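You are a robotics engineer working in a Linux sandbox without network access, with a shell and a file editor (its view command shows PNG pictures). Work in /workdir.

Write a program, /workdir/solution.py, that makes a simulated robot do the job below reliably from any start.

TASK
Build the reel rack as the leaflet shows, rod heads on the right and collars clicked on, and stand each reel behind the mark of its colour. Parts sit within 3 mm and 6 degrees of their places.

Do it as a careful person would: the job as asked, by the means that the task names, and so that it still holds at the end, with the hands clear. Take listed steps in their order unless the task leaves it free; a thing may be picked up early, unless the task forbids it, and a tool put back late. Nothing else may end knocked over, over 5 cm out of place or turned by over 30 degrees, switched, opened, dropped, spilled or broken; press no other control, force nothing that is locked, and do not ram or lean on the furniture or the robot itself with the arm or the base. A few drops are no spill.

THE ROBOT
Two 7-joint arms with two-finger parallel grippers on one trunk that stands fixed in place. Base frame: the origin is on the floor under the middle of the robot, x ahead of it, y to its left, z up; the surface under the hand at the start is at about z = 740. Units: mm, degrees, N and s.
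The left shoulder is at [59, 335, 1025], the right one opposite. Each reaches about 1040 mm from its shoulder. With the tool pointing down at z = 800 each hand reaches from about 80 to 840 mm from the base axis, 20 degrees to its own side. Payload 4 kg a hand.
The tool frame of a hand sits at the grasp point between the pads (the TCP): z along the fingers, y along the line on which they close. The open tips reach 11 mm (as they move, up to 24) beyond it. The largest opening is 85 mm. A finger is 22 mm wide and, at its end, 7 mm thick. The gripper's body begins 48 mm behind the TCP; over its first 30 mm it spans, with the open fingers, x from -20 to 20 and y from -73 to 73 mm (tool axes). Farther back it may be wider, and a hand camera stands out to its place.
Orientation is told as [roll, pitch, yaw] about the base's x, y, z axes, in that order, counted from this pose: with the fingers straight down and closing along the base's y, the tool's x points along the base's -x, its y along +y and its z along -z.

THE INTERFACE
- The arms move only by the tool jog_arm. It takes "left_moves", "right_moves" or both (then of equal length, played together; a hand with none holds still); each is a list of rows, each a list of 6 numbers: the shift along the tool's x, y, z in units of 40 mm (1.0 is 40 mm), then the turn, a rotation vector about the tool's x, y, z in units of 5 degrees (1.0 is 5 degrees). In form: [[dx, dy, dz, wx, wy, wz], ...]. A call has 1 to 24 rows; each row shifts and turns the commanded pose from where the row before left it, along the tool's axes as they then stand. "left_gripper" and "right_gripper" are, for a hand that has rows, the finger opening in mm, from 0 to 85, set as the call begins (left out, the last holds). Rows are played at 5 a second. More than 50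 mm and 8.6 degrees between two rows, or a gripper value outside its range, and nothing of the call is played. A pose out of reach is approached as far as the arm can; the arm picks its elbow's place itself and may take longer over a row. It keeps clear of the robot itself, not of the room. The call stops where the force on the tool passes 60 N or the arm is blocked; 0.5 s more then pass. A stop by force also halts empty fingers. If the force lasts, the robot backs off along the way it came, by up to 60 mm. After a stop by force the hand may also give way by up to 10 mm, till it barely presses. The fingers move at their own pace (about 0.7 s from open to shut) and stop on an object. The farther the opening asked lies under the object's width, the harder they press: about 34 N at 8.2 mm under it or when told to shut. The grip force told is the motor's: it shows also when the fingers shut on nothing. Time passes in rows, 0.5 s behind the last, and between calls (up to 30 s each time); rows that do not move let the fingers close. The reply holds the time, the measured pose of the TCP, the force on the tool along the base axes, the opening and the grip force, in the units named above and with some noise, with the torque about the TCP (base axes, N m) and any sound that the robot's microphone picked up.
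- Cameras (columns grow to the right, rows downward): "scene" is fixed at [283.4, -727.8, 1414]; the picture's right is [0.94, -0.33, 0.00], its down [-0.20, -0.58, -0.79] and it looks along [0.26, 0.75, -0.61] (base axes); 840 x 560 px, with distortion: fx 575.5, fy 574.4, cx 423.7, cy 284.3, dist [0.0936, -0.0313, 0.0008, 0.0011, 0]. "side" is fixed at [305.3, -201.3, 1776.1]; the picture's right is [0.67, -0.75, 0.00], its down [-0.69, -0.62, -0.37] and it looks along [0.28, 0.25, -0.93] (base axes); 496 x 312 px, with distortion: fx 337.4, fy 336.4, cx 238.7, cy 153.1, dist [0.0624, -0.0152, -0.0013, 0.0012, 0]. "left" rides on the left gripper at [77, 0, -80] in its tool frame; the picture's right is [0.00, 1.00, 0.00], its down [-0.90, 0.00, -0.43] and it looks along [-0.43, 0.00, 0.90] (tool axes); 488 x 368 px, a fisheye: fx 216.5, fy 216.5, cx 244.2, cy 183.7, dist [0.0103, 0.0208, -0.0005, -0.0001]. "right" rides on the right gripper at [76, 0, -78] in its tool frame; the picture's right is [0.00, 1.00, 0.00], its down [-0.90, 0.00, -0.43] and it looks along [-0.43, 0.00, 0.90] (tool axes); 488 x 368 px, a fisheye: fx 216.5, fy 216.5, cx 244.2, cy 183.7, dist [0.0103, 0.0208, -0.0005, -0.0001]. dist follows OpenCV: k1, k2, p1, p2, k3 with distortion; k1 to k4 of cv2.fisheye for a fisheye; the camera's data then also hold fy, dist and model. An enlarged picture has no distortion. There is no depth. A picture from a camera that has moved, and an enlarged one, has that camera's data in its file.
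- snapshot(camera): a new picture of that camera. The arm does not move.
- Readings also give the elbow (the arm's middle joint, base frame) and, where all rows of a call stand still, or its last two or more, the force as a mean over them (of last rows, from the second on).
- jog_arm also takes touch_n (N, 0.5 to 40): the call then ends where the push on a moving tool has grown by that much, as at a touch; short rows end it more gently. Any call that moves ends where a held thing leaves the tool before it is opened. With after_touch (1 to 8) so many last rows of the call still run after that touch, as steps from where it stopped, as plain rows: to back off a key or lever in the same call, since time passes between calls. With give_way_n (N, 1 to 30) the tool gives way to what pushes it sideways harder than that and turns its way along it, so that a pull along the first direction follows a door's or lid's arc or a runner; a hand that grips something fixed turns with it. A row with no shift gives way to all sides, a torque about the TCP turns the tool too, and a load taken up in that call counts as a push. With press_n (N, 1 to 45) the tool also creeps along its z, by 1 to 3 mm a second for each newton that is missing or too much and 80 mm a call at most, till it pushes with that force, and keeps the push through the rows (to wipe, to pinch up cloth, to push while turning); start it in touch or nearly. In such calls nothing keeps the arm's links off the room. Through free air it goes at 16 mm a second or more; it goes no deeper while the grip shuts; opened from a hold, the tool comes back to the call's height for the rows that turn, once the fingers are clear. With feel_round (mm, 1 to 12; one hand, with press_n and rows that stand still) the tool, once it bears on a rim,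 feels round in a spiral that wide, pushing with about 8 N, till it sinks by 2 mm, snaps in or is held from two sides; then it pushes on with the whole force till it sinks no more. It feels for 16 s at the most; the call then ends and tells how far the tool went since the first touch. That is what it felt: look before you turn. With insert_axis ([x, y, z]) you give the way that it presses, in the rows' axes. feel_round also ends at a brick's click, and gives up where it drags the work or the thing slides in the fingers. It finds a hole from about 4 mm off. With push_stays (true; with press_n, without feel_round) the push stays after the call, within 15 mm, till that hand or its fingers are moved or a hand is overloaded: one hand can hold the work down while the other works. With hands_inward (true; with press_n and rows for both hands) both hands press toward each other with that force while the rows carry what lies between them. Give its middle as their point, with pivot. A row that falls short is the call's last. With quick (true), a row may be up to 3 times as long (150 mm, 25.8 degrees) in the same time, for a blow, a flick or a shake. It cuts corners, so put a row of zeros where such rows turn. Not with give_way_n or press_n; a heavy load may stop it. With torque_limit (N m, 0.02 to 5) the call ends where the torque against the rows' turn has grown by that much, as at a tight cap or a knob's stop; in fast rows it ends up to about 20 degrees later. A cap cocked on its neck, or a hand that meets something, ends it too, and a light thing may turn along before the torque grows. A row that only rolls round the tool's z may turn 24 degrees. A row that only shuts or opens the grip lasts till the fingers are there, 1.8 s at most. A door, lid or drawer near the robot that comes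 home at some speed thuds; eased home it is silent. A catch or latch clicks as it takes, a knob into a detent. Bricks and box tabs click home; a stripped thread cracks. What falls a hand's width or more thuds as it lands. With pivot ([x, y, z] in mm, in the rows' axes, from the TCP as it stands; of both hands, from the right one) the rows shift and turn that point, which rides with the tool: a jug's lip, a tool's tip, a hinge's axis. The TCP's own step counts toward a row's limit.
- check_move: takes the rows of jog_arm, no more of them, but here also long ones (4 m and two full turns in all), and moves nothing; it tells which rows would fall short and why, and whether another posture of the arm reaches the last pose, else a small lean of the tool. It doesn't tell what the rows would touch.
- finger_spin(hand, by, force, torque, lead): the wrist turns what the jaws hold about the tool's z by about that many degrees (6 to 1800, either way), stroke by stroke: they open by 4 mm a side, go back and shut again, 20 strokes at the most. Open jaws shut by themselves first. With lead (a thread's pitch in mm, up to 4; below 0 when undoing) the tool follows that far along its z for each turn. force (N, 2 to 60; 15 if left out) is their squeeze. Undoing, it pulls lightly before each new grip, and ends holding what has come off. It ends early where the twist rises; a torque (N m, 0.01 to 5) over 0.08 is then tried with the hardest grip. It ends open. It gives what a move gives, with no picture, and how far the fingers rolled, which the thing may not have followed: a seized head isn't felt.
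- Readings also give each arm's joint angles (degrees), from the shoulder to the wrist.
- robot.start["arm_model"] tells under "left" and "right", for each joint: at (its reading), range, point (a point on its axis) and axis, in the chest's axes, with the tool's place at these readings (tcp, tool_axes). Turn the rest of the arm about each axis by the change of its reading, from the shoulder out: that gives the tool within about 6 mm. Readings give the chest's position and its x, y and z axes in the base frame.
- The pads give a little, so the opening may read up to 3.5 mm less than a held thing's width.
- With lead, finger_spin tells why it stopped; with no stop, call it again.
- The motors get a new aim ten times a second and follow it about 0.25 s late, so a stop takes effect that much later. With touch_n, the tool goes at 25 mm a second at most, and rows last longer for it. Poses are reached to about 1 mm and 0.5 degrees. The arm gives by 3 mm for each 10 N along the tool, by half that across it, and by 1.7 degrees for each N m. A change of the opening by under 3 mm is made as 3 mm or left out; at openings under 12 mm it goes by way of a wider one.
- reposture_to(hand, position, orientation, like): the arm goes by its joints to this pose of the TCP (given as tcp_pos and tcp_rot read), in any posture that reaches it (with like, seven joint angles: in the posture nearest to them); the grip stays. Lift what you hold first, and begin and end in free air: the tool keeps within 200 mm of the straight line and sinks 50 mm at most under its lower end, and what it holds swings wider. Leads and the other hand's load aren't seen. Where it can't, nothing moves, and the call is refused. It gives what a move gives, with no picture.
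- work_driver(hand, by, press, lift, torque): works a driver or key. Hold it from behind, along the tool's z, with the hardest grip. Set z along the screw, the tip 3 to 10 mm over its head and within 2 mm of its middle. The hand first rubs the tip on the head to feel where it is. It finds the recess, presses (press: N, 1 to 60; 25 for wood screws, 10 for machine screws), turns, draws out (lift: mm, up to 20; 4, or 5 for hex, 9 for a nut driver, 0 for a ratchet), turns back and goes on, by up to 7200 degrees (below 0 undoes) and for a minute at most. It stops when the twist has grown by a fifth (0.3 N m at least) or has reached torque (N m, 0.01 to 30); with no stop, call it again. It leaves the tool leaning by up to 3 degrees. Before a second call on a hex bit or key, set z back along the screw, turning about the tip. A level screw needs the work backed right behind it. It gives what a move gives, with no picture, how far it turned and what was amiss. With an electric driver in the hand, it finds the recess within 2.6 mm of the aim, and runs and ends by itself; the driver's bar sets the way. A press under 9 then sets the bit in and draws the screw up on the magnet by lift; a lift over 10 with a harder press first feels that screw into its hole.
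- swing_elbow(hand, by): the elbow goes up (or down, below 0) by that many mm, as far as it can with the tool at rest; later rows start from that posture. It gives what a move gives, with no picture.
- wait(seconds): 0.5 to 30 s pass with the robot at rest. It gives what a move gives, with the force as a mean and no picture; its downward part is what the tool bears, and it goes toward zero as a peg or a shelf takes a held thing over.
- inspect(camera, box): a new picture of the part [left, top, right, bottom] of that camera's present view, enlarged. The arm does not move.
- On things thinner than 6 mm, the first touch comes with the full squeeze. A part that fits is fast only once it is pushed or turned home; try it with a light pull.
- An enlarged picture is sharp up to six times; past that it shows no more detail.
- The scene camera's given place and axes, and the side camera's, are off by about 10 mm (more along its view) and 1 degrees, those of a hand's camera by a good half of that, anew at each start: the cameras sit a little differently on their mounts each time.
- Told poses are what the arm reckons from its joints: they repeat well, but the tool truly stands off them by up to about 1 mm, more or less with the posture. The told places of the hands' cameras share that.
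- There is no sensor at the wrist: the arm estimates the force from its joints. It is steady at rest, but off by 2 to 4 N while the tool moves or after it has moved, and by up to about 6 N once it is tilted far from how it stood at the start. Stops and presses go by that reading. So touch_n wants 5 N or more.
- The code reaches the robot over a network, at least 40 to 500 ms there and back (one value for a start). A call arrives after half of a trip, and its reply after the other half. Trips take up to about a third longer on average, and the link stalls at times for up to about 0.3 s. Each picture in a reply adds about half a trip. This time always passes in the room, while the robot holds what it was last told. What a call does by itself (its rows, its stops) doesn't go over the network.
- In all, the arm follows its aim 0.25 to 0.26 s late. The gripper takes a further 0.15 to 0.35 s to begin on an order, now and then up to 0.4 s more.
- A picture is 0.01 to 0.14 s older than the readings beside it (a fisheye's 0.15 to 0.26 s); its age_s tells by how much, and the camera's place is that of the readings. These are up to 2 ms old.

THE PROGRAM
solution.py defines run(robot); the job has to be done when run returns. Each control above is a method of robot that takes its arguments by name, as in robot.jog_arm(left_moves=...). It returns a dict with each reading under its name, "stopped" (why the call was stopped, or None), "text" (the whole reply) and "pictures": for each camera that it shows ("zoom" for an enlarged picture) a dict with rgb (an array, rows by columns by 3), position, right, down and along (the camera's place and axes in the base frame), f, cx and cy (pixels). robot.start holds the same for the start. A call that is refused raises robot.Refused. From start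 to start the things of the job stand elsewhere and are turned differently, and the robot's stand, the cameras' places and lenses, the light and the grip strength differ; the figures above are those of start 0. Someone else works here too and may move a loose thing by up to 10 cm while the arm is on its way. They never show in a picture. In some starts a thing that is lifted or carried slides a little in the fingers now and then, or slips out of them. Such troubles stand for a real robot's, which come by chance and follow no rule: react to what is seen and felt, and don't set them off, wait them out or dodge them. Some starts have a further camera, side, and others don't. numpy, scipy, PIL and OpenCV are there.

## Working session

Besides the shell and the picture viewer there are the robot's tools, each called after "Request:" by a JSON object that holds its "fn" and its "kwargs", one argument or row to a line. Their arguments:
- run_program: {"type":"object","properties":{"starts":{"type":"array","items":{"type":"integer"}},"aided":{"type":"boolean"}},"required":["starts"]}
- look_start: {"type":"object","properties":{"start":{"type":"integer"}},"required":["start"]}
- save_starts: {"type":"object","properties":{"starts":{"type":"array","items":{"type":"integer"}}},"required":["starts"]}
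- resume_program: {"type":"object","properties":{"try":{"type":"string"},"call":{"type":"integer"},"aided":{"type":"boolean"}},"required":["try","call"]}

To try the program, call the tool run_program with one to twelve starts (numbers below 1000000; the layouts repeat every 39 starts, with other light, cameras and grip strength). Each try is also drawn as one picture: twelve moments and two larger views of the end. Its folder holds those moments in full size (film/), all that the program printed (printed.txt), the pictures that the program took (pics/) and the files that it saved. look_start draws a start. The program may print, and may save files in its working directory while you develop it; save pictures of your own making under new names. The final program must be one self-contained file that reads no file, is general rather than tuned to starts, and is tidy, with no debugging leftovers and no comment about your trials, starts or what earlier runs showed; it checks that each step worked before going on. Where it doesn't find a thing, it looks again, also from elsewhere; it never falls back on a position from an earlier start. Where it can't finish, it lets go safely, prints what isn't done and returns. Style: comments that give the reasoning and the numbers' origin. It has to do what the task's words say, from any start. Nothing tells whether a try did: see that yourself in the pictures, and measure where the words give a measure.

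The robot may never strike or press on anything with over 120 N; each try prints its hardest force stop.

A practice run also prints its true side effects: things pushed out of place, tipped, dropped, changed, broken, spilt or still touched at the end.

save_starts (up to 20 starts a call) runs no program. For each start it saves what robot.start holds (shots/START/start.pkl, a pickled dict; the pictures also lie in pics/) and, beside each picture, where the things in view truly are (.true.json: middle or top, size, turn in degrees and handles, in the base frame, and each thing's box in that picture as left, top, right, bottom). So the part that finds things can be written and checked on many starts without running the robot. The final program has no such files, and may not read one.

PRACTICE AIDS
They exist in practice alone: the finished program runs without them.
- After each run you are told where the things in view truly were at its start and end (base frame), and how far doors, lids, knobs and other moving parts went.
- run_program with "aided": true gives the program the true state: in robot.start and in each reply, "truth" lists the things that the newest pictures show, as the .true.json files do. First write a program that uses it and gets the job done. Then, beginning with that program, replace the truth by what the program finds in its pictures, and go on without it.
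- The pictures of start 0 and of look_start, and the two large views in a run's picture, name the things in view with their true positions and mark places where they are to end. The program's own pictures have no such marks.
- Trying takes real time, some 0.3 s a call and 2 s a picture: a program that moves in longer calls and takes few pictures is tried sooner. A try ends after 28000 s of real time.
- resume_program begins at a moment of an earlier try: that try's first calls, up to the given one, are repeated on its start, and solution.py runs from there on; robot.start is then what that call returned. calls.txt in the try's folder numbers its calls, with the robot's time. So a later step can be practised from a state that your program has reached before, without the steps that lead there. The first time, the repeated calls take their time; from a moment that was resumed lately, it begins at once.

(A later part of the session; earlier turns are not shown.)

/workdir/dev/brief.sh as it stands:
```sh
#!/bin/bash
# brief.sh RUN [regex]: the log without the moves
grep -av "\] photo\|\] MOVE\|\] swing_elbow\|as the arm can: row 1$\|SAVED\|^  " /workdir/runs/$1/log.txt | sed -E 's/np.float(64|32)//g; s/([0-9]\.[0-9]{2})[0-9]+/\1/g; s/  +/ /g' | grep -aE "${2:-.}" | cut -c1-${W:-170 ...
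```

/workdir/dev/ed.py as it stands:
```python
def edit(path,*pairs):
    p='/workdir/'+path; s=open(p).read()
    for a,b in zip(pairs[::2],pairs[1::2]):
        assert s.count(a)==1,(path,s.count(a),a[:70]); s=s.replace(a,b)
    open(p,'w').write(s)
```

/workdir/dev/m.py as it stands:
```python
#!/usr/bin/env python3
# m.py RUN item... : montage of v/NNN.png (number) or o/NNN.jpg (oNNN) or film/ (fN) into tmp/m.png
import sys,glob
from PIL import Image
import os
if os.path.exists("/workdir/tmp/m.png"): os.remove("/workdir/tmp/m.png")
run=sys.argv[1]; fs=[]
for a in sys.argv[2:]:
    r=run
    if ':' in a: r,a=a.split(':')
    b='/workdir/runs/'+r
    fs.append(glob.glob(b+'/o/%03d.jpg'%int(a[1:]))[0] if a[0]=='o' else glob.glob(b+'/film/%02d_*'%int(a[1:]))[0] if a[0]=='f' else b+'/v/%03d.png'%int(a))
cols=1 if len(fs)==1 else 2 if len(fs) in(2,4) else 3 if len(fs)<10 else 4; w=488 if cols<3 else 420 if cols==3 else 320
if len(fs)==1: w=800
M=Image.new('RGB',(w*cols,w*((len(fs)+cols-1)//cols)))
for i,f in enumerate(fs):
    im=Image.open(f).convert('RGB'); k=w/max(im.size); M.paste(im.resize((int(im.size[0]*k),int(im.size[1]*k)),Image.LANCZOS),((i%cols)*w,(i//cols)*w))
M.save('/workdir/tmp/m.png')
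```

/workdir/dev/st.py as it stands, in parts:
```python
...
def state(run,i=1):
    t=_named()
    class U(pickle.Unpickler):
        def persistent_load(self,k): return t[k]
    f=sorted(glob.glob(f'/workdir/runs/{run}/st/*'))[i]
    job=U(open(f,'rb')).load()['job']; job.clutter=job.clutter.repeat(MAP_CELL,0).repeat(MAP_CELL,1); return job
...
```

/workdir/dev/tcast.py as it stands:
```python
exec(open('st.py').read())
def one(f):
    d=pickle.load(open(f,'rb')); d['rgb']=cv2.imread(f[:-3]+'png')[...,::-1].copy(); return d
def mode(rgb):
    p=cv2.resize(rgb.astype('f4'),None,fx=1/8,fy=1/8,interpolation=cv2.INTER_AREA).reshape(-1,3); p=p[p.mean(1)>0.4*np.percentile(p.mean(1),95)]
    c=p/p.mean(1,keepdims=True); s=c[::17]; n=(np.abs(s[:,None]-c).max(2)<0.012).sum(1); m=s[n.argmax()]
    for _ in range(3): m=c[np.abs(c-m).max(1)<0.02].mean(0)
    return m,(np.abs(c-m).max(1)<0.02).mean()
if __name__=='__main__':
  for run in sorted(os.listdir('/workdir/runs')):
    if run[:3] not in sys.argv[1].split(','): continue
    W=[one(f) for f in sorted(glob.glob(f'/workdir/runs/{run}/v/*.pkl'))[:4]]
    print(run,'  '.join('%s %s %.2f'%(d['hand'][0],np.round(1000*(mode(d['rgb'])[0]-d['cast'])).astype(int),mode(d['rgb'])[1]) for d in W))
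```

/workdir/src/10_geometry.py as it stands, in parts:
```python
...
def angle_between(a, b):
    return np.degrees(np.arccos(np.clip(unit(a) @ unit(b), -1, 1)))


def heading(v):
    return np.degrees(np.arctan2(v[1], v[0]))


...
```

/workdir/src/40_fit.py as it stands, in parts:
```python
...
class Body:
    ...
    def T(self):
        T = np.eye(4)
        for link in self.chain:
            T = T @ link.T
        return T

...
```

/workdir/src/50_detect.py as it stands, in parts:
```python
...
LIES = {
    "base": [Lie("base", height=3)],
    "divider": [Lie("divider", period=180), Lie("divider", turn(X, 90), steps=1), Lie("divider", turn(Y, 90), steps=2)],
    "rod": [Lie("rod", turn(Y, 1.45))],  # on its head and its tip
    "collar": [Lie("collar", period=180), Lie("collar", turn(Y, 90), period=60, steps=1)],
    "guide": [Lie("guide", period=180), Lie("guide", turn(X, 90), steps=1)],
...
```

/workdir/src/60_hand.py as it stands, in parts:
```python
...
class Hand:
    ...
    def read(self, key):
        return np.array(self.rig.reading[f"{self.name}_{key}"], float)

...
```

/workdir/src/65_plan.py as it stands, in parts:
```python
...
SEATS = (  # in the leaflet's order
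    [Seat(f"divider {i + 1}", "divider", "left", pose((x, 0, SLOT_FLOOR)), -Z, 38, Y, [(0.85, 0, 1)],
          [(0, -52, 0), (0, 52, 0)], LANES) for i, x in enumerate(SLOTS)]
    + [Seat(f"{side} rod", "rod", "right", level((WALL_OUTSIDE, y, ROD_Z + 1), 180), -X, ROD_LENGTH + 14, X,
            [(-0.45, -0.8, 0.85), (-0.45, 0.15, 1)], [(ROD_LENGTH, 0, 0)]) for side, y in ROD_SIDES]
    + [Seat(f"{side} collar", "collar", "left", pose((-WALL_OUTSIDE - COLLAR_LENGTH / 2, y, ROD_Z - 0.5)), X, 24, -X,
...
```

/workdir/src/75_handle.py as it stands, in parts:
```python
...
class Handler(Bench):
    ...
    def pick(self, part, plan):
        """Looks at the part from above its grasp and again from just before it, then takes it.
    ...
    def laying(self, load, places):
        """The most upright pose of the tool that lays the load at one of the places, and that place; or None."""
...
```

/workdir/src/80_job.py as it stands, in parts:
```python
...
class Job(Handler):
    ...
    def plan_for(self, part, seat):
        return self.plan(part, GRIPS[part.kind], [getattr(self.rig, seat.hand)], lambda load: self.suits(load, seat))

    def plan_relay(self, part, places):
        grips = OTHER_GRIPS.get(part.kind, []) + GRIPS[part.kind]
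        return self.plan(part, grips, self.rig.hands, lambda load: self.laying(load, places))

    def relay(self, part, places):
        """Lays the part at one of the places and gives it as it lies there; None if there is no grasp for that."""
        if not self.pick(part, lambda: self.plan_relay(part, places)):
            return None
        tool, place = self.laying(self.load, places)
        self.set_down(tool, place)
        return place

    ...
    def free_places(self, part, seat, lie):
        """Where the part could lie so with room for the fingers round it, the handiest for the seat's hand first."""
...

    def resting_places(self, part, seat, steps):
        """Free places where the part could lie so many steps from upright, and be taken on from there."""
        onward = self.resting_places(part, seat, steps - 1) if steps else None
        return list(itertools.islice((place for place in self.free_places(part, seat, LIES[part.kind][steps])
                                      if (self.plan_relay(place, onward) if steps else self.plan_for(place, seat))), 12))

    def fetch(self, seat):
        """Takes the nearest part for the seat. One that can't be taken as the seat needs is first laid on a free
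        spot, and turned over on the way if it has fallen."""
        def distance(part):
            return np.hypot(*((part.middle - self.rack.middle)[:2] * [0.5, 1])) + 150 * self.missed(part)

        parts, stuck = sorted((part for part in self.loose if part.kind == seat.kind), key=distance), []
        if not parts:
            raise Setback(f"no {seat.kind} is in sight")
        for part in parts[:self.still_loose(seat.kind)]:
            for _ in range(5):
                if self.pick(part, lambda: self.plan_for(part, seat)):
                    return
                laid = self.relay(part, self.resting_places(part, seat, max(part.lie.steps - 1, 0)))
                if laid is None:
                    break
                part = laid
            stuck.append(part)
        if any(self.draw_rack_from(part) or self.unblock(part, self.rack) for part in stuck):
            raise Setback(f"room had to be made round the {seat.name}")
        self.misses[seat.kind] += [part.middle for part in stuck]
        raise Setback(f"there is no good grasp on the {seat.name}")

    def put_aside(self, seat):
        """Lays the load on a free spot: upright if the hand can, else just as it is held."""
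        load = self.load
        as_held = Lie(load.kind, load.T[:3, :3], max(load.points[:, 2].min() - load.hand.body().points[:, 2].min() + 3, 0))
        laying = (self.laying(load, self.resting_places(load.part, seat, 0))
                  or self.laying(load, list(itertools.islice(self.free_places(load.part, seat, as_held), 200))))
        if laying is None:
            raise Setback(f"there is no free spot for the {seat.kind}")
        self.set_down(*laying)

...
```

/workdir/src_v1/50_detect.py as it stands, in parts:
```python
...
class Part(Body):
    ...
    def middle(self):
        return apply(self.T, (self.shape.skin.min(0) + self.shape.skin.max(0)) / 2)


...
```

View /workdir/runs/037_start118/film.png

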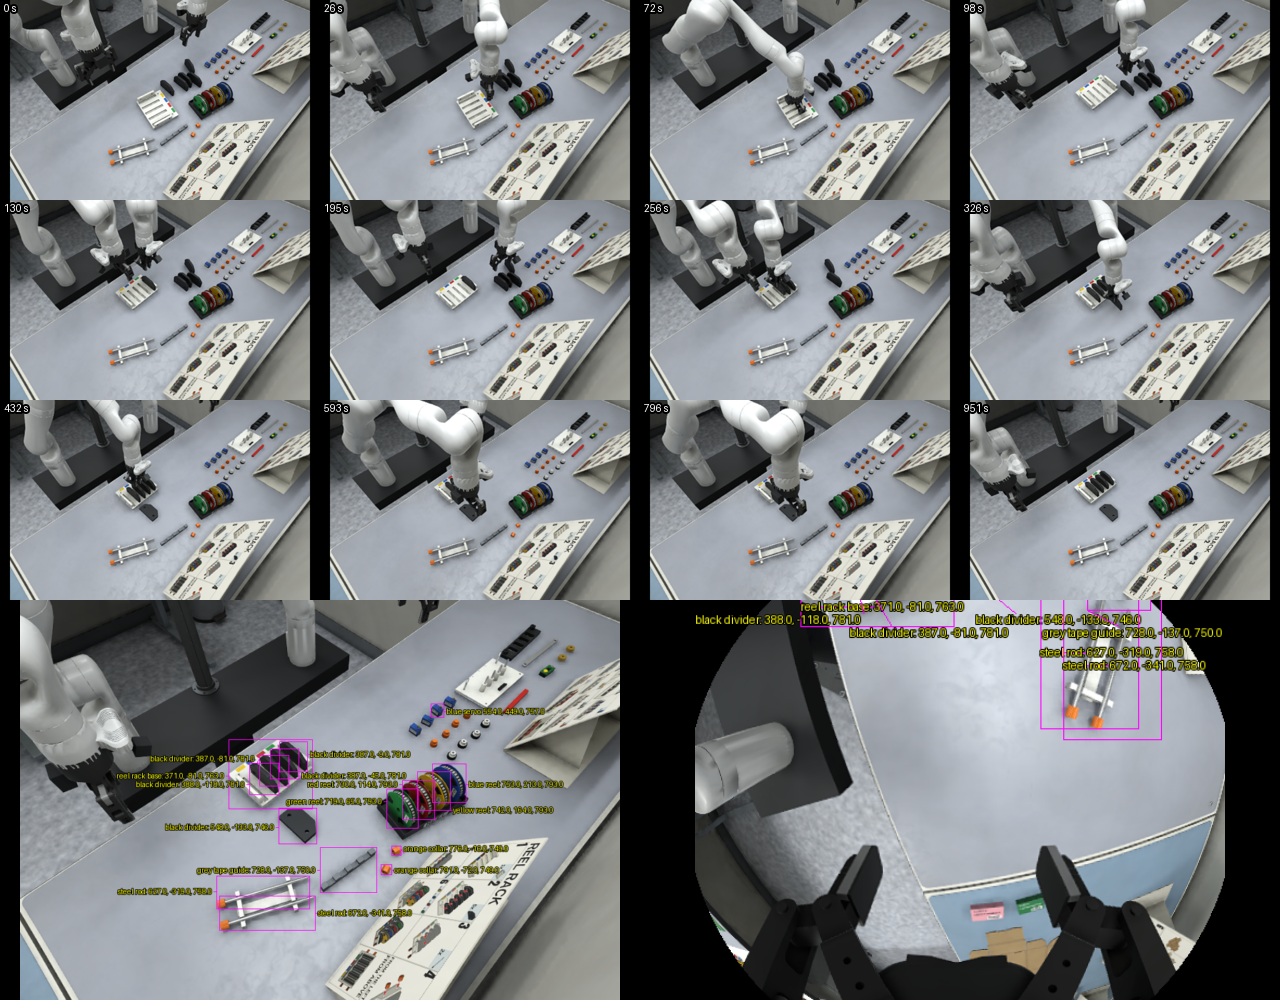

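```bash
cd /workdir/dev; cat > p1.py <<'EOF'
from ed import edit
edit('src/80_job.py',
'''    def resting_places(self, part, seat, steps):
        """Free places where the part could lie so many steps from upright, and be taken on from there."""
        onward = self.resting_places(part, seat, steps - 1) if steps else None
        return list(itertools.islice((place for place in self.free_places(part, seat, LIES[part.kind][steps])
                                      if (self.plan_relay(place, onward) if steps else self.plan_for(place, seat))), 12))
''','''    def resting_places(self, part, seat):
        """For each way to lie, from upright on, the free places from which the part could be taken a step further."""
        onward = []
        for lie in LIES[part.kind]:
            onward = list(itertools.islice((place for place in self.free_places(part, seat, lie)
                                            if (self.plan_relay(place, onward) if lie.steps else self.plan_for(place, seat))), 12))
            yield onward

    def advance(self, part, seat):
        """Lays the part on a free spot: a step nearer to upright or, where the hand has no room to lean for that,
        just as it lies. Gives it as it lies there, or None."""
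        stages = itertools.islice(self.resting_places(part, seat), max(part.lie.steps - 1, 0), part.lie.steps + 1)
        return next(filter(None, (self.relay(part, places) for places in stages)), None)
''',
'''        """Takes the nearest part for the seat. One that can't be taken as the seat needs is first laid on a free
        spot, and turned over on the way if it has fallen."""
''','''        """Takes the nearest part for the seat. One that can't be taken as the seat needs is first laid anew."""
''',
'''            for _ in range(5):
                if self.pick(part, lambda: self.plan_for(part, seat)):
                    return
                laid = self.relay(part, self.resting_places(part, seat, max(part.lie.steps - 1, 0)))
''','''            for _ in range(6):
                if self.pick(part, lambda: self.plan_for(part, seat)):
                    return
                laid = self.advance(part, seat)
''',
'self.laying(load, self.resting_places(load.part, seat, 0))','self.laying(load, next(self.resting_places(load.part, seat)))')
EOF
python3 p1.py; cd ..; grep -n "resting_places" src/*.py; grep -n "LIES\b" src/50_detect.py; sed -n 1,70p src/50_detect.py
cat > dev/t64.py <<'EOF'
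exec(open('st.py').read())
import time
job=state(sys.argv[1],int(sys.argv[2]))
seat=next(s for s in SEATS if s.name not in job.fitted)
part=[p for p in job.loose if p.kind==seat.kind][0]
t=time.time()
for pl in job.resting_places(part,seat):
    print(len(pl),time.time()-t,[(p.middle.round().tolist(),round(heading(p.chain[0].T[:3,0]))) for p in pl][:4])
    t=time.time(); l=job.plan_relay(part,pl); print('  relay',l and (l.hand.name,angle_between(l.grasp[:3,2],-Z), job.laying(l,pl)[1].middle),time.time()-t); t=time.time()
EOF
cd dev; python3 t64.py 037_start118 7
```

```text
src/80_job.py:138:    def resting_places(self, part, seat):
src/80_job.py:149:        stages = itertools.islice(self.resting_places(part, seat), max(part.lie.steps - 1, 0), part.lie.steps + 1)
src/80_job.py:178:        laying = (self.laying(load, next(self.resting_places(load.part, seat)))
29:LIES = {
38:AS_DELIVERED = {**{kind: lies[0] for kind, lies in LIES.items()}, "rod": Lie("rod", height=ROD_REST_Z - HEAD_RADIUS),
69:    return list(dict.fromkeys([AS_DELIVERED[kind]] + LIES[kind]))
170:             for view in views for stable in LIES[kind] for lie in stable.propped() for T in guesses(view, lie, area, 2)]


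# ----------------------------------------------------------------------------
# Finding parts on the table
# ----------------------------------------------------------------------------

# For each kind: a point that shows its colour from any side, and the tones to look for.
LOOKS = {"base": ((BAYS[0], MARK_Y, PLATE_TOP), COLOURS), "divider": ((0, 0, 31), ("dark",)),
         "rod": ((-10, 0, 0), ("orange", "gleam")), "collar": ((0, 0, 0), ("orange",)), "guide": ((0, 0, 10), ("grey",)),
         **{colour: ((9.2, 0, 50), (colour,)) for colour in COLOURS}}


class Lie:
    """One way in which a part can lie: turned so, with its lowest point so high above the table. It looks the
    same after a yaw of 'period', and has to be turned over 'steps' times before it can go into the rack."""

    def __init__(self, kind, axes=np.eye(3), height=0.0, period=360, steps=0):
        self.kind, self.period, self.steps = kind, period, steps
        self.T = pose(Z * (height - (SHAPES[kind].skin @ axes[2]).min()), axes)
        self.anchor, self.tones = apply(self.T, LOOKS[kind][0]), LOOKS[kind][1]

    def propped(self):
        """The ways in which it can lie much like this on or against something."""
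        tilts = [np.eye(3)] + [turn(turn(Z, yaw) @ X, 22) for yaw in range(0, 360, 60)]
        return [Lie(self.kind, tilt @ self.T[:3, :3], height, 360, self.steps) for tilt in tilts for height in (0, 18)]


# How parts lie on the bare table, in the order of their steps.
LIES = {
    "base": [Lie("base", height=3)],
    "divider": [Lie("divider", period=180), Lie("divider", turn(X, 90), steps=1), Lie("divider", turn(Y, 90), steps=2)],
    "rod": [Lie("rod", turn(Y, 1.45))],  # on its head and its tip
    "collar": [Lie("collar", period=180), Lie("collar", turn(Y, 90), period=60, steps=1)],
    "guide": [Lie("guide", period=180), Lie("guide", turn(X, 90), steps=1)],
    **{colour: [Lie(colour), Lie(colour, turn(Y, -90), steps=1)] for colour in COLOURS}}

# How they are laid out at first: the rods on a rest, and the reels in a tote.
AS_DELIVERED = {**{kind: lies[0] for kind, lies in LIES.items()}, "rod": Lie("rod", height=ROD_REST_Z - HEAD_RADIUS),
                **{colour: Lie(colour, height=TOTE_FLOOR) for colour in COLOURS}}

ON_TABLE = [10, 10, 0.4, 0.1, 0.1, 8]  # the freedom of a part whose lie is known
FALLEN = [10, 10, 10, 10, 10, 10]
WORK_AREA = np.array([[270, -620], [900, 620]])  # the table within the arms' reach

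# The share of its outline that a part shows at least, in wide and in close pictures. A rod's gleam is faint.
FAR_MERIT = {"base": 0.55, "divider": 0.55, "rod": 0.4, "collar": 0.6, "guide": 0.65, **dict.fromkeys(COLOURS, 0.45)}
CLOSE_MERIT = {"base": 0.6, "divider": 0.55, "rod": 0.28, "collar": 0.8, "guide": 0.65, **dict.fromkeys(COLOURS, 0.5)}


class Part(Body):
    """A part that rests on the table: the first link is its place and yaw, the second how it lies."""

    def __init__(self, lie, T, sigma=ON_TABLE):
        super().__init__(SHAPES[lie.kind], Link(T, sigma), Link(lie.T))
        self.kind, self.lie, self.merit = lie.kind, lie, 0.0

    def rest_at(self, T):
        self.chain[0].first = self.chain[0].T = level((*T[:2, 3], TABLE), heading(T[:3, 0]))

    def as_it_lies(self):
        """The same part, with its tilt and height made its lie."""
        lie = Lie(self.kind, self.T[:3, :3], self.points[:, 2].min() - TABLE, 360, self.lie.steps)
        part = Part(lie, self.T @ inv(lie.T))
        part.merit = self.merit
        return part


def usual_lies(kind):
    return list(dict.fromkeys([AS_DELIVERED[kind]] + LIES[kind]))

12 0.8576266765594482 [([500.0, 100.0, 771.0], -90), ([500.0, 100.0, 771.0], -45), ([500.0, 100.0, 771.0], -135), ([500.0, 100.0, 771.0], 0)]
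  relay None 0.11587381362915039
12 17.983922243118286 [([469.0, 100.0, 792.0], -90), ([478.0, 78.0, 792.0], -45), ([478.0, 122.0, 792.0], -135), ([500.0, 131.0, 792.0], -180)]
  relay None 0.1007547378540039
12 2.194439649581909 [([531.0, 100.0, 746.0], 0), ([469.0, 100.0, 746.0], -180), ([522.0, 122.0, 746.0], 45), ([478.0, 122.0, 746.0], 135)]
  relay ('right', np.float64(0.0010994297542162087), array([477.89, 121.73, 746.  ])) 0.050547122955322266
```

```bash
cd /workdir; cat src/40_fit.py; sed -n 70,223p src/50_detect.py
```

```text
# ----------------------------------------------------------------------------
# Pictures, and fitting shapes to their edges
# ----------------------------------------------------------------------------

CLEAR_EDGE = 0.02  # a fall of tone per pixel that stands out of the grain; the table's brightness is 1
ARM_ERROR = np.array([0.6, 0.6, 0.6, 0.07, 0.07, 0.07])  # how far a tool truly stands off its told pose
CLIPPED = 250      # a pixel so bright has lost its colour
EDGE_SIGMA = 1.0   # pixels; fits leave 0.25, but neighbouring samples err alike
HUES = {"red": (2, 11), "orange": (22, 9), "yellow": (44, 13), "green": (128, 30), "blue": (220, 25)}  # middle, half width


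def colour_cast(rgb):
    """The table's colour in a hand camera's wide picture, whose upper half is mostly table."""
    pixels = rgb[:len(rgb) // 2].reshape(-1, 3).astype(float)
    pixels = pixels[(pixels.mean(1) > 0.5 * np.percentile(pixels.mean(1), 75)) & (pixels.max(1) < CLIPPED)]
    return np.median(pixels / pixels.mean(1, keepdims=True), 0)


def against_table(rgb, cast):
    """The picture in units of the table's colour. The exposure changes from picture to picture;
    the table is told from the white parts by being a tenth bluer."""
    rgb = cv2.GaussianBlur(rgb.astype(np.float32), (0, 0), 0.8) / cast.astype(np.float32)
    coarse = cv2.resize(rgb, None, fx=1 / 8, fy=1 / 8, interpolation=cv2.INTER_AREA).reshape(-1, 3)
    light = coarse.mean(1)
    table = (np.ptp(coarse, axis=1) < 0.04 * light) & (light > 0.4 * np.percentile(light, 95))
    return rgb / np.float32(np.percentile(light[table], 60) if table.mean() > 0.04 else 150.0)


def tone_of(rgb, name):
    """A picture in which the named kind of surface is higher than what lies round it."""
    red, green, blue = np.moveaxis(rgb, 2, 0)
    light = (red + green + blue) / 3
    return {"light": lambda: light, "dark": lambda: -light, "grey": lambda: -light, "gleam": lambda: 2 * light,
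            "orange": lambda: red - blue, "red": lambda: red - green, "yellow": lambda: (red + green) / 2 - blue,
            "green": lambda: green - red, "blue": lambda: blue - red}[name]()


def mask_of(rgb, glare, name):
    """Where the picture shows the named kind of surface. In glare, a hue is less certain."""
    hue, saturation, value = np.moveaxis(cv2.cvtColor(rgb, cv2.COLOR_RGB2HSV), 2, 0)
    if name in HUES:
        middle, half_width = HUES[name]
        return (np.abs(wrap(hue - middle)) < half_width * (1 + glare)) & (saturation > 0.25) & (value > 0.17)
    return {"dark": value < 0.55,
            "grey": (value > 0.25) & (value < 0.88) & (saturation < 0.1),
            "gleam": (value > 0.35) & (saturation < 0.25),
            "table": (value > 0.55) & (value < 1.22) & (saturation < 0.045)}[name]


class Link:
    """A pose that a fit may change. Sigma (mm and degrees, along its own axes) tells how far
    its first value is trusted; without sigma it is fixed."""

    def __init__(self, T, sigma=None):
        self.T, self.first = T.copy(), T.copy()
        self.sigma = None if sigma is None else np.asarray(sigma, float)


class Body:
    """A shape whose pose is the product of a chain of links."""

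    def __init__(self, shape, *chain):
        self.shape, self.chain = shape, chain

    @property
    def T(self):
        T = np.eye(4)
        for link in self.chain:
            T = T @ link.T
        return T

    @property
    def points(self):
        return apply(self.T, self.shape.skin)

    @property
    def middle(self):
        return apply(self.T, (self.shape.skin.min(0) + self.shape.skin.max(0)) / 2)

    def motions(self, points):
        """For each free link, how the points move per mm and degree of it."""
        T = np.eye(4)
        for link in self.chain:
            T = T @ link.T
            if link.sigma is not None:
                axes = np.broadcast_to(T[:3, :3].T, (len(points), 3, 3))
                swing = np.cross(axes, (points - T[:3, 3])[:, None]) * np.pi / 180
                yield link, np.concatenate([axes, swing], 1)


class View(Body):
    """An enlarged picture (a pinhole camera: x right, y down, z ahead) and what hides parts of it."""

    def __init__(self, picture, cast, chain, hands):
        super().__init__(None, *chain)
        self.rgb = against_table(picture["rgb"], cast)
        self.glare = picture["rgb"].max(2) >= CLIPPED
        self.glare &= self.glare.mean() > 0.25  # more than the white things make up: the table itself is overexposed
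        self.f, self.centre = picture["f"], np.array([picture["cx"], picture["cy"]])
        self.size = np.array(self.rgb.shape[1::-1])
        self.hands, self.screens = list(hands), list(hands)
        self.tone = functools.cache(functools.partial(tone_of, self.rgb))
        self.mask = functools.cache(functools.partial(mask_of, self.rgb, self.glare))

    def loosened(self, sigma):
        """A copy whose place a fit may change by about sigma."""
        view = copy.copy(self)
        view.chain = Link(self.chain[0].T, sigma), *self.chain[1:]
        return view

    def project(self, points):
        p = apply(inv(self.T), points)
        return self.centre + self.f * p[..., :2] / np.maximum(p[..., 2:], 1e-3)

    def covers(self, pixels, margin=0.0):
        return ((pixels >= margin) & (pixels <= self.size - 1 - margin)).all(-1)

    def hidden(self, points, of):
        """Which points of a body's outline don't show: behind something, or before its own kind."""
        hidden, eye = np.zeros(len(points), bool), self.T[:3, 3]
        for body in self.screens:
            if body is not of:
                back = inv(body.T)
                ends = eye + 3 * (points - eye) if body.shape is of.shape else points
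                hidden |= body.shape.hides(apply(back, ends), apply(back, eye), 0.7)
        return hidden

    def silhouette(self, bodies, margin):
        """A mask of the bodies, grown by the margin."""
        mask = np.zeros(self.size[::-1], np.uint8)
        for body in bodies:
            for _, corners in body.shape.solids:
                corners = (apply(body.T, corners)[:, None] + margin * np.r_[np.eye(3), -np.eye(3)]).reshape(-1, 3)
                corners = corners[apply(inv(self.T), corners)[:, 2] > 10]
                if len(corners):
                    cv2.fillConvexPoly(mask, cv2.convexHull(self.project(corners).astype(np.int32)), 1)
        return mask

    def mapped(self, image, first, counts, cell):
        """The image's values on a level grid: so many cells along x and y, from the place of the first."""
        lens = np.array([[self.f, 0, self.centre[0] - 0.5], [0, self.f, self.centre[1] - 0.5], [0, 0, 1]])
        to_picture = lens @ inv(self.T)[:3] @ np.array([[*cell * Y, 0], [*cell * X, 0], [*first, 1]]).T
        return cv2.warpPerspective(image.astype(np.float32), to_picture, (int(counts[1]), int(counts[0])),
                                   flags=cv2.INTER_LINEAR | cv2.WARP_INVERSE_MAP)


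def sample(image, pixels):
    """Bilinear values at pixels[..., (column, row)]. Pixel centres lie at half numbers."""
    flat = np.asarray(pixels, float).reshape(-1, 2) - 0.5
    values = ndimage.map_coordinates(image, flat.T[::-1], order=1, mode="nearest")
    return values.reshape(np.shape(pixels)[:-1])


def visible_edges(view, body):
    """Places, picture positions, outward picture normals and tones of the edge samples in view."""
    shape, T = body.shape, body.T
    s, eye = shape.samples, apply(inv(T), view.T[:3, 3])
    seen = shape.facing(eye)
    seen[seen] = ~shape.hides(s[seen, :3], eye, -0.15) | (shape.tones[seen] == "gleam")
    seen[seen] = ~view.hidden(apply(T, s[seen, :3]), body)
    s, tones = s[seen], shape.tones[seen]
    points = apply(T, s[:, :3])
    pixels = view.project(points)
    along = view.project(apply(T, s[:, :3] + 0.1 * s[:, 3:6])) - pixels
    out = view.project(apply(T, s[:, :3] + 0.1 * s[:, 6:9])) - pixels
    normals = unit(along[:, ::-1] * [1, -1])
    normals *= np.sign((normals * out).sum(1))[:, None]
    keep = view.covers(pixels, 4)
    return points[keep], pixels[keep], normals[keep], tones[keep]


def match_edges(view, body, reach):
    """Looks for each visible edge within reach (mm) across it. Gives the samples' places, the
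    rates (pixels per mm) at which they cross their edge, the misses (pixels), how clear each
    edge is (0 to 1), and the pixels per mm there."""
    points, pixels, normals, tones = visible_edges(view, body)
    p = apply(inv(view.T), points)
    scale = view.f / p[:, 2]
    rates = np.c_[normals, -(normals * p[:, :2]).sum(1) / p[:, 2]] * scale[:, None] @ view.T[:3, :3].T
    span = np.maximum(reach * scale, 2.5)[:, None]
    steps = np.arange(-np.ceil(span.max(initial=3)) - 2, np.ceil(span.max(initial=3)) + 2.1, 0.5)
    spots = pixels[:, None] + steps[:, None] * normals[:, None]
    profile = np.zeros((len(points), len(steps)))
    for name in set(tones):
        mine = tones == name
        for side in (-1.5, 0, 1.5):  # three parallel profiles average the grain away
            profile[mine] += sample(view.tone(name), spots[mine] + side * normals[mine, None, ::-1] * [1, -1]) / 3
    fall = -ndimage.gaussian_filter1d(profile, 1.5, axis=1, order=1, mode="nearest") * 2
    fall = np.where(tones[:, None] == "grey", np.abs(fall), fall)  # grey lies before black as well as white
    peaks = (fall >= np.roll(fall, 1, 1)) & (fall > np.roll(fall, -1, 1)) & (np.abs(steps) <= span)
    merit = np.where(peaks, fall * (1 - 0.6 * (steps / span) ** 2), 0)
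    rows, best = np.arange(len(points)), merit.argmax(1).clip(1, len(steps) - 2)
    before, top, after = (fall[rows, best + k] for k in (-1, 0, 1))
    misses = steps[best] + 0.25 * (before - after) / np.minimum(before - 2 * top + after, -1e-9)
    clear = np.where(merit.max(1, initial=0) > 0, np.clip(top / CLEAR_EDGE - 0.25, 0, 1), 0)
    return points, rates, np.where(clear > 0, misses, 0), clear, scale


def fit(pairs, reaches=(6, 4, 2.5, 1.5, 1, 0.6)):
    """Moves all free links of the (view, body) pairs till the bodies' edges lie on the pictures'.
    Gives, for each pair, the share of its visible edge samples that were found in place."""
    links = list({id(link): link for pair in pairs for body in pair for link in body.chain
                  if link.sigma is not None}.values())
    index = {id(link): slice(6 * i, 6 * i + 6) for i, link in enumerate(links)}
    stiffness = np.concatenate([link.sigma for link in links]) ** -2.0
    for reach in reaches:
        rows = []
        for view, body in pairs:
            points, rates, misses, clear, scale = match_edges(view, body, reach)
            J = np.zeros((len(points), 6 * len(links)))
            for sign, mover in ((1, body), (-1, view)):
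                for link, motion in mover.motions(points):
                    J[:, index[id(link)]] += sign * np.einsum("nij,nj->ni", motion, rates)
            rows.append((J, misses, clear, np.maximum(reach * scale, 2.5)))
        J, misses, clear, span = (np.concatenate(part) for part in zip(*rows))
        drift = np.concatenate([twist(inv(link.first) @ link.T) for link in links])
        step = np.zeros(len(drift))
        for width in (1.0, 0.6, 0.4, 0.3):  # ever narrower Cauchy weights shed the false matches
            weights = clear / (1 + ((misses - J @ step) / (0.6 * width * span)) ** 2) ** 2 / EDGE_SIGMA ** 2
            step = np.linalg.solve(J.T * weights @ J + np.diag(stiffness), J.T @ (weights * misses) - stiffness * drift)
        for link in links:
            link.T = link.T @ from_twist(step[index[id(link)]])
    return [agreement(view, body) for view, body in pairs]


def agreement(view, body, tolerance=0.5):
    """The share of the body's visible edge samples with a clear edge within the tolerance (mm) or 1.5 pixels.
    Up to three quarters of the white base may be lost in glare."""
    points, _, misses, clear, scale = match_edges(view, body, 2 * tolerance)
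    found = (clear > 0.2) & (np.abs(misses) < np.maximum(tolerance * scale, 1.5))
    columns, rows = view.project(points).astype(int).T
    lost = view.glare[rows, columns] & ~found & (body.shape is SHAPES["base"])
    return found.sum() / max(np.sum(~lost), len(found) / 4, 12)


def guesses(view, lie, area, count):
    """The likeliest places of a part that lies so. Its outline is tried at every yaw on every spot of
    its colour, in a map of the picture at the anchor's height with cells of 1 mm."""
    shape, eye, height = SHAPES[lie.kind], view.T[:3, 3], TABLE + lie.anchor[2]
    wanted = np.isin(shape.tones, lie.tones)
    extent = np.linalg.norm(apply(lie.T, shape.samples[wanted, :3]) - lie.anchor, axis=1).max()
    yaws = np.arange(0, lie.period, min(15.0, np.degrees(4 / extent)))  # the far end moves by 4 mm a step
    poses = np.array([level((0, 0, 0), yaw) @ pose(-lie.anchor) @ lie.T for yaw in yaws])
    rim, area = int(extent + 60), np.asarray(area, int)
    corner = area[0] - rim
    cells = (*corner, height), area[1] + rim - corner, 1
    masks, tones = (np.array([cv2.GaussianBlur(view.mapped(image(tone), *cells), (0, 0), 1.0) for tone in lie.tones])
                    for image in (view.mask, view.tone))
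    masks *= 1 - view.mapped(view.silhouette([body for body in view.screens if body.shape is not SHAPES["base"]], 2.0), *cells)
    layer = np.array([lie.tones.index(tone) if tone in lie.tones else 0 for tone in shape.tones])
    seeds = np.argwhere(masks[0, rim:-rim:3, rim:-rim:3] > 0.2) * 3 + rim
    tiles, found = seeds // 48 @ [1000, 1], []
    for tile in np.unique(tiles):  # within a tile, the outline looks much the same
        spots = seeds[tiles == tile]
        near_eye = eye - (*corner + spots.mean(0), height)
        seen = shape.facing(np.einsum("nij,ni->nj", poses[:, :3, :3], near_eye - poses[:, :3, 3])) & wanted
        evenly = (np.arange(40) / 40 * seen.sum(1)[:, None]).astype(int)
        chosen = np.take_along_axis(np.argsort(~seen, 1, kind="stable"), evenly, 1)
        s = shape.samples[chosen]
        rays = [np.einsum("nij,nkj->nki", poses[:, :3, :3], s[..., :3] + 0.1 * way) + poses[:, None, :3, 3] - near_eye
                for way in (0, s[..., 3:6], s[..., 6:9])]
        at, along, out = (near_eye[:2] - ray[..., :2] * near_eye[2] / np.minimum(ray[..., 2:], -1) for ray in rays)
        normals = unit((along - at)[..., ::-1] * [1, -1])
        normals *= np.sign((normals * (out - at)).sum(-1))[..., None]
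        stride = [masks.shape[2], 1]
        inner, outer = ((spots @ stride)[:, None, None] + layer[chosen] * masks[0].size
                        + np.round(at + offset * normals).clip(-rim, rim - 1).astype(int) @ stride for offset in (-1.5, 2.5))
        contrast = np.clip((tones.take(inner) - tones.take(outer)) / 0.15, -0.3, 1)
        score = (masks.take(inner) * (0.3 + contrast)).mean(2)
        found += [(row.max(), *spot, yaws[row.argmax()]) for row, spot in zip(score, spots)]
    places, taken = [], []
    for score, i, j, yaw in sorted(found, reverse=True)[:40 * count]:
        if len(places) < count and score > 0.3 and all(np.hypot(i - k, j - m) > 10 for k, m in taken):
            taken.append((i, j))
            places.append(level([*corner + (i, j), TABLE], yaw) @ pose([*-lie.anchor[:2], 0]))
    return places


def in_sight(view, body):
    """The share of the body's outline that is in the picture and not hidden."""
    facing = body.shape.facing(apply(inv(body.T), view.T[:3, 3]))
    points = apply(body.T, body.shape.samples[facing, :3])
    return np.mean(view.covers(view.project(points), 4) & ~view.hidden(points, body))


def gleaming(view, rod):
    """The share of the shaft in view that is a bright streak between darker flanks. Without it, any orange knob
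    passes for a rod's head, and the grain or a white edge for its gleam."""
    axis = apply(rod.T, np.outer(np.arange(10, ROD_LENGTH - 10, 4), X))
    axis = axis[view.covers(view.project(axis), 4) & ~view.hidden(axis, rod)]
    across = unit(np.cross(rod.T[:3, 0], view.T[:3, 3] - rod.T[:3, 3]))
    light = sample(view.tone("light"), view.project(axis + np.arange(-6, 6.1, 0.5)[:, None, None] * across))
    return np.sum((light[6:-6] - np.maximum(light[:-12], light[12:])).max(0) > 0.03) / max(len(axis), 10)


def refine(part, views, reaches=(6, 4, 3, 2, 1.2, 0.8)):
    """Fits the part to the pictures that show it, which may disagree by a few mm. Its merit is the share of its
    outline that was found, and less if too little is in sight. The full rack hides three quarters of its base."""
    enough = 0.25 if part.kind == "base" and any(isinstance(body, Fitted) for body in views[0].screens) else 0.67
    shares = np.array([in_sight(view, part) for view in views])
    views, shares = list(itertools.compress(views, shares > 0.45 * enough)), shares[shares > 0.45 * enough]
    if len(views) > 1:
        views = [view.loosened(2 * ARM_ERROR) for view in views]
    agreements = fit([(view, part) for view in views], reaches) if views else []
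    if part.kind == "rod":
        agreements = [found * gleaming(view, part) for found, view in zip(agreements, views)]
    part.merit = np.dot(agreements, shares) / max(shares.sum(), enough)
    return part


def find(lies, views, area, count, earlier, close=False):
    """The parts that the pictures show in these lies, best first. In doubt, a part still lies as it did earlier.
    A collar's outline is nearly round: to get its yaw from close pictures, it is fitted from four turns."""
    turns = (0, 45, 90, 135) if close and lies[0].kind == "collar" else (0,)
    kept = [refine(Part(part.lie, part.chain[0].T), views) for part in earlier if len(turns) == 1]
    found = [refine(Part(lie, T @ level((0, 0, 0), yaw)), views)
             for view in views for lie in lies for T in guesses(view, lie, area, count) for yaw in turns]
    return distinct(kept + found, kept)


def find_base(views, area):
    """The base in the picture that shows it best, while the cameras' places are still unknown, most of all in depth."""
    lie = AS_DELIVERED["base"]
    starts = [(view, shifted(T, depth * unit(apply(T, (0, MARK_Y, PLATE_TOP)) - view.T[:3, 3])))
              for view in views for T in guesses(view, lie, area, 2) for depth in (-12, 0, 12)]
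    found = [refine(Part(lie, T, [10, 10, 10, 0.7, 0.7, 8]), [view], (8, 6, 4, 3, 2, 1.2, 0.8)) for view, T in starts]
    return max((base for base in found if base.merit > FAR_MERIT["base"]), key=lambda base: base.merit, default=None)


def find_fallen(kind, views, area):
    """The parts of a kind that close pictures from two sides show, however they lie, best first.
    The pictures tell a height only to some 3 mm, so a usual lie that fits about as well is taken for the true one."""
    tried = [refine(Part(lie, T, FALLEN), [view], (8, 5, 3, 1.5))
             for view in views for stable in LIES[kind] for lie in stable.propped() for T in guesses(view, lie, area, 2)]
    usual = [part for lie in usual_lies(kind) for part in find([lie], views, area, 2, [], close=True)]
    likely = sorted(tried, key=lambda part: -part.merit)[:20] + [Part(part.lie, part.chain[0].T, FALLEN) for part in usual]
    found = distinct([refine(part, views, (9, 6, 4, 2.5, 1.5, 0.8)).as_it_lies() for part in likely])
    return [max((plain for plain in usual if np.linalg.norm(plain.middle - part.middle) < 6 and plain.merit > part.merit - 0.06),
                key=lambda plain: plain.merit, default=part) for part in found]


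def distinct(parts, favoured=()):
    """The parts that don't stand in the place of a better one, best first."""
    kept = []
    for part in sorted(parts, key=lambda part: -part.merit - 0.06 * (part in favoured)):
        if not any(overlap(part, other) for other in kept):
            kept.append(part)
    return kept


def overlap(a, b, margin=0.0):
    """Whether one body reaches into the other, grown by the margin."""
    return any(p.shape.contains(apply(inv(p.T) @ q.T, q.shape.skin), margin).any() for p, q in ((a, b), (b, a)))


def seam_depth(view, T):
    """How much darker than the face round it a close picture shows the seam of a collar at T, on its clearest face."""
    corners, eye = ring(0, COLLAR_RADIUS, n=6), apply(inv(T), view.T[:3, 3])
    faces = np.array([np.linspace(a, b, 20)[4:-4] for a, b in zip(corners, np.roll(corners, -1, 0))
                      if unit(a + b) @ unit(eye * [0, 1, 1]) > 0.4])
    lines = faces + np.outer(COLLAR_SEAM + np.linspace(-1.5, 1.5, 31), X)[:, None, None]
    light = sample(view.tone("light"), view.project(apply(T, lines))).mean(2)
    return (((light[:-10] + light[10:]) / 2 - light[5:-5]) / light.mean(0)).max()


def locate_shaft(views, T):
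    """The pose of a rod that is held near T, and how clearly the worse of two pictures shows it. Steel has a faint
    outline, but a strong gleam where it mirrors the ceiling. Each picture gives a plane through the rod's axis."""
    along, up = T[:3, 0], unit(Z - T[2, 0] * T[:3, 0])
    ends, shares = T[:3, 3] + np.outer([0, ROD_LENGTH], along), np.linspace(0.3, 0.95, 26)
    normals, scores = [], []
    for view in views:
        light, eye = np.where(view.silhouette(view.screens, 0.0), 1.0, view.tone("light")), view.T[:3, 3]
        across = unit(np.cross(along, eye - T[:3, 3]))
        gleam = ROD_RADIUS * unit(np.cross(across, along) + up) @ across
        comb = ((gleam, 1), (gleam - 2, -0.5), (gleam + 2, -0.5), (-4.6, 1), (-3.4, -1), (3.4, -1), (4.6, 1))
        # In the pads the rod can sink or tip far. To the side, its head and its tip are off only as the arms are.
        head, tip = [[7, 10], [10, 30]] @ np.abs([np.cross(up, along) @ across, up @ across])
        shifts = grid(np.arange(-head, head, 0.5), np.arange(-tip, tip, 0.2)).reshape(-1, 2)
        axes = np.c_[1 - shares, shares] @ (ends + shifts[..., None] * across)
        score = sum(weight * sample(light, view.project(axes + offset * across)).mean(1) for offset, weight in comb)
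        best = np.argmax(score - 0.001 * shifts[:, 0] ** 2)  # in doubt, the head has stayed
        normals.append(np.cross(*axes[best, [0, -1]] - eye))
        scores.append(score[best])
    levels = [normal @ view.T[:3, 3] for normal, view in zip(normals, views)]
    head, tip = (np.linalg.solve([*normals, along], [*levels, along @ end]) for end in ends)
    return pose(head, Rotation.align_vectors(tip - head, along)[0].as_matrix() @ T[:3, :3]), min(scores)
```

```bash
cd /workdir/dev; cat t61.py t62.py; time python3 t62.py | cut -c1-220
```

```text
exec(open('tcast.py').read().split("if __name__")[0])
run='032_start118'
ims=[]
for n in (9,26,42,44):
    d=one(f'/workdir/runs/{run}/v/%03d.pkl'%n); v=view_of(d)
    lie=AS_DELIVERED['base']; area=np.array([564,-96])+[[-170],[170]]
    starts=[shifted(T, depth * unit(apply(T, (0, MARK_Y, PLATE_TOP)) - v.T[:3, 3])) for T in guesses(v, lie, area, 2) for depth in (-12, 0, 12)]
    found=[refine(Part(lie, T, [10, 10, 10, 0.7, 0.7, 8]), [v], (8, 6, 4, 3, 2, 1.2, 0.8)) for T in starts]
    print(n,d['cast'],[(p.middle.round(1).tolist(),round(heading(p.T[:3,0]),1),round(float(p.merit),2)) for p in found])
    b=max(found,key=lambda p:p.merit); ims.append(overlay(v,[b],1))
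    pts,px,nm,tones=visible_edges(v,b); _,_,m,c,sc=match_edges(v,b,1.0); ok=(c>.2)&(np.abs(m)<np.maximum(.5*sc,1.5))
    white=d['rgb'].min(2)
    for thr in (250,245,235):
        w=np.min([sample(white.astype('f4'),px+k*nm) for k in(-3,0,3)],0)>=thr
        print('   ',thr,len(ok),ok.sum(),(w&~ok).sum(),'%.2f'%(ok.sum()/(~w|ok).sum()),{t:round(float(np.median(m[ok&(tones==t)])),2) for t in set(tones[ok])})
M=Image.new('RGB',(976,976))
for i,im in enumerate(ims): M.paste(im.resize((488,488)),((i%2)*488,(i//2)*488))
M.save('/workdir/tmp/m.png')
exec(open('tcast.py').read().split("if __name__")[0])
run='032_start118'
for n in (2,3,6,9,44,20,23):
    d=one(f'/workdir/runs/{run}/v/%03d.pkl'%n); v=view_of(d)
    lie=AS_DELIVERED['base']; area=WORK_AREA
    starts=[shifted(T, depth * unit(apply(T, (0, MARK_Y, PLATE_TOP)) - v.T[:3, 3])) for T in guesses(v, lie, area, 2) for depth in (-12, 0, 12)]
    found=[refine(Part(lie, T, [10, 10, 10, 0.7, 0.7, 8]), [v], (8, 6, 4, 3, 2, 1.2, 0.8)) for T in starts]
    print(n,d['hand'],[(p.middle.round().astype(int).tolist(),round(float(p.merit),2)) for p in found])
2 left [([569, -93, 771], 0.98), ([569, -93, 771], 0.98), ([569, -93, 771], 0.98), ([569, -93, 771], 0.98), ([569, -93, 771], 0.98), ([579, -100, 745], 0.43)]
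3 right []
6 right [([763, 68, 780], 0.21), ([771, 68, 770], 0.24), ([773, 69, 761], 0.21), ([632, 156, 776], 0.12), ([638, 161, 763], 0.11), ([644, 170, 752], 0.14)]
9 right [([565, -99, 760], 1.0), ([565, -99, 760], 1.0), ([565, -99, 760], 1.0), ([557, -101, 777], 0.73), ([554, -97, 760], 0.87), ([553, -96, 755], 0.82)]
44 right [([559, -99, 759], 1.0), ([559, -99, 759], 1.0), ([559, -99, 759], 1.0), ([567, -104, 777], 0.67), ([570, -102, 761], 0.78), ([569, -99, 744], 0.7)]
20 right [([560, -101, 764], 0.91), ([561, -101, 763], 0.93), ([561, -101, 763], 0.93), ([556, -106, 784], 0.56), ([556, -106, 783], 0.56), ([561, -101, 763], 0.93)]
23 right [([564, -100, 759], 1.0), ([564, -100, 759], 1.0), ([564, -100, 759], 1.0), ([564, -100, 759], 1.0), ([564, -100, 759], 1.0), ([564, -100, 759], 1.0)]
real	0m4.804s
user	0m4.564s
sys	0m0.216s
```

```bash
cd /workdir; W=200 dev/brief.sh 037_start118 'photo|offset|align|sits|measure' | cut -c1-220 | head -40; grep -c . runs/037_start118/log.txt; ls runs/037_start118/v | head -50
```

```text
[20 33s] offset left [-0.42 0.56 -0.01] [1. 1. 1. 1. 1. 1.]
[20 33s] offset right [ 0.4 -0.53 0. ] [1. 1. 1. 1. 1. 1.]
[48 106s] align [1.] [ 0.14 0.4 -0.31 0.02 0.01 -0.02]
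[53 116s] measure divider 1 [1. 1.] [0.81 0.95] slide [ 0.74 0.43 -0.7 -0.17 0.53 0.04] rack [-0.66 0. -0.02 -0.1 -0.01 0.04]
[65 132s] align [1. 0.8] [ 0.42 0.06 -0.17 -0.03 -0.03 0. ]
[65 132s] sits divider 1 [0.62 0.75] [ 0.43 0.92 2.86 -0.06 -0.13 -0.22] true None
[79 189s] align [0.99 0.97] [ 0.27 -0.47 -0.15 -0.06 -0.09 0.13]
[79 189s] sits divider 1 [0.92 0.94] [-0.32 -0.18 0.84 -0.19 0.08 0.28] true None
[89 207s] align [0.99] [-0.41 -0.01 -0.31 -0.02 0.03 -0.14]
[94 215s] measure divider 2 [1. 0.99] [0.88 0.98] slide [ 0.41 0.68 0.38 0.4 0.21 -0.02] rack [-0.06 -0.2 -0.66 -0.11 0.02 0.09]
[106 231s] align [1. 0.93] [ 0.19 -0. -0.44 -0.04 0.01 0. ]
[106 231s] sits divider 2 [0.96 0.84] [ 0.37 -0.04 -0.73 0.59 -0.07 -0.01] true None
[116 248s] align [1.] [-0.35 0.17 -0.17 -0.05 -0.01 -0.07]
[120 253s] measure divider 3 [1. 1.] [0.85 0.94] slide [0.02 0.53 0.35 0.5 0.36 0.09] rack [-0.12 -0.77 -0.86 -0.08 0.01 0.04]
[132 268s] align [1. 1.] [ 0.26 0.59 -0.63 -0.05 -0.01 0.04]
[132 268s] sits divider 3 [0.95 0.91] [ 0.55 -0.14 -0.69 0.25 -0.24 0.03] true None
[143 287s] align [0.99] [ 0.05 0.09 -0.07 -0.01 -0.02 -0.09]
[147 292s] measure divider 4 [0.98 0.99] [0.85 0.91] slide [ 0.86 0.07 -0.32 0.16 -0.01 -0.2 ] rack [-0.3 -0.31 -0.5 -0.06 0.02 0.06]
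[159 308s] align [0.96 0.91] [ 0.25 0. -0.32 -0.02 -0.02 0.05]
[159 308s] sits divider 4 [0.94 0.81] [ 0.59 0.13 -0.68 0.56 -0.17 -0.06] true None
[169 328s] SETBACK divider 5 stopped in row 8 (left hand): the held thing left the tool; the commanded pose is now the measured one
[183 383s] align [0.97 1. ] [ 0.09 -0.21 0.4 -0.08 -0.07 0.18]
[183 383s] sits divider 1 [0.88 0.9 ] [ 0.65 0.18 -0.22 -0.22 -0.39 0.19] true None
[183 383s] sits divider 2 [0.87 0.8 ] [ 1. -0.14 -0.24 0.15 -0.46 -0.02] true None
[183 383s] sits divider 3 [0.7 0.8] [ 0.87 -0.23 -0.1 -0.05 -0.28 0.05] true None
[183 383s] sits divider 4 [0.92 0.85] [ 0.02 -0.13 -0.07 -0.22 0.67 0.34] true None
[214 500s] align [0.97 1. ] [-0.63 -0.88 0.18 -0.08 -0.04 0.12]
[214 500s] sits divider 1 [0.89 0.95] [ 0.87 0.7 -0.13 -0.04 -0.4 -0.03] true None
[214 500s] sits divider 2 [0.87 0.68] [ 0.28 0.31 0.4 -0.21 -0.06 -0.43] true None
[214 500s] sits divider 3 [0.62 0.84] [-0.26 -0.16 0.04 -0.22 0.36 0.99] true None
[214 500s] sits divider 4 [0.9 0.88] [-0.02 0.58 0.16 0.08 0.08 0.78] true None
[241 601s] align [0.98 1. ] [-0.29 -0.65 0.02 -0.06 0. 0.1 ]
[241 601s] sits divider 1 [0.86 0.95] [ 0.91 0.66 -0.04 -0.04 -0.54 0.01] true None
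[241 601s] sits divider 2 [0.85 0.71] [ 0.34 0.28 0.5 -0.14 -0.28 -0.47] true None
[241 601s] sits divider 3 [0.55 0.84] [-0.14 -0.11 0.1 -0.1 0.14 1.08] true None
[241 601s] sits divider 4 [0.9 0.92] [ 0.02 0.57 0.3 0.08 -0.12 0.73] true None
[267 702s] align [0.97 0.99] [-0.54 -0.69 0.28 -0.05 -0.05 0.09]
[267 702s] sits divider 1 [0.89 0.92] [ 0.86 0.66 -0.06 -0. -0.41 -0.02] true None
[267 702s] sits divider 2 [0.87 0.68] [ 0.29 0.29 0.45 -0.16 -0.05 -0.35] true None
[267 702s] sits divider 3 [0.81 0.63] [-0.52 -0.37 0.33 0.38 -0.4 -0.47] true None
462
002.pkl
002.png
003.pkl
003.png
005.pkl
005.png
006.pkl
006.png
009.pkl
009.png
011.pkl
011.png
013.pkl
013.png
016.pkl
016.png
018.pkl
018.png
020.pkl
020.png
025.pkl
025.png
028.pkl
028.png
038.pkl
038.png
041.pkl
041.png
044.pkl
044.png
048.pkl
048.png
050.pkl
050.png
053.pkl
053.png
064.pkl
064.png
065.pkl
065.png
070.pkl
070.png
071.pkl
071.png
073.pkl
073.png
074.pkl
074.png
076.pkl
076.png
```

```bash
cd /workdir; python3 dev/m.py 037_start118 3 6; grep -n "survey" runs/037_start118/log.txt | cut -c1-900 | sed -n '1p;4p'
```

```text
24:[20 33s] survey [('green', 0, 719.0, 65.0, 793.0, 0.97), ('red', 0, 730.0, 114.0, 793.0, 0.88), ('blue', 0, 753.0, 212.0, 793.0, 0.91), ('yellow', 0, 741.0, 163.0, 793.0, 0.95), ('divider', 0, 495.0, 237.0, 771.0, 1.0), ('divider', 0, 579.0, 182.0, 771.0, 1.0), ('divider', 0, 510.0, 31.0, 771.0, 0.99), ('divider', 0, 543.0, 143.0, 771.0, 0.82), ('divider', 0, 544.0, 109.0, 771.0, 0.76), ('guide', 0, 727.0, -138.0, 750.0, 0.85), ('collar', 0, 776.0, -16.0, 749.0, 1.0), ('collar', 0, 791.0, -73.0, 749.0, 0.99), ('collar', 0, 625.0, 446.0, 749.0, 0.99), ('collar', 0, 629.0, 503.0, 749.0, 0.94), ('collar', 0, 628.0, 336.0, 749.0, 0.91), ('collar', 0, 631.0, 391.0, 749.0, 0.84), ('collar',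 0, 629.0, -441.0, 749.0, 0.6)] rack [562.28 -98.33 764.5 ]
286:[209 460s] survey [('green', 0, 718.0, 65.0, 793.0, 0.85), ('red', 0, 730.0, 114.0, 793.0, 0.84), ('blue', 0, 753.0, 213.0, 793.0, 0.93), ('yellow', 0, 741.0, 164.0, 793.0, 0.94), ('divider', 2, 547.0, -134.0, 746.0, 1.0), ('guide', 0, 728.0, -138.0, 750.0, 0.81), ('collar', 0, 792.0, -73.0, 749.0, 1.0), ('collar', 0, 776.0, -16.0, 749.0, 0.95), ('collar', 0, 626.0, 447.0, 749.0, 0.93), ('collar', 0, 629.0, 503.0, 749.0, 0.91), ('collar', 0, 631.0, 392.0, 749.0, 0.85), ('collar', 0, 628.0, 336.0, 749.0, 0.83), ('collar', 0, 629.0, -437.0, 749.0, 0.84), ('collar', 0, 579.0, -414.0, 749.0, 0.61)] rack [370.78 -82.92 764.5 ]
```

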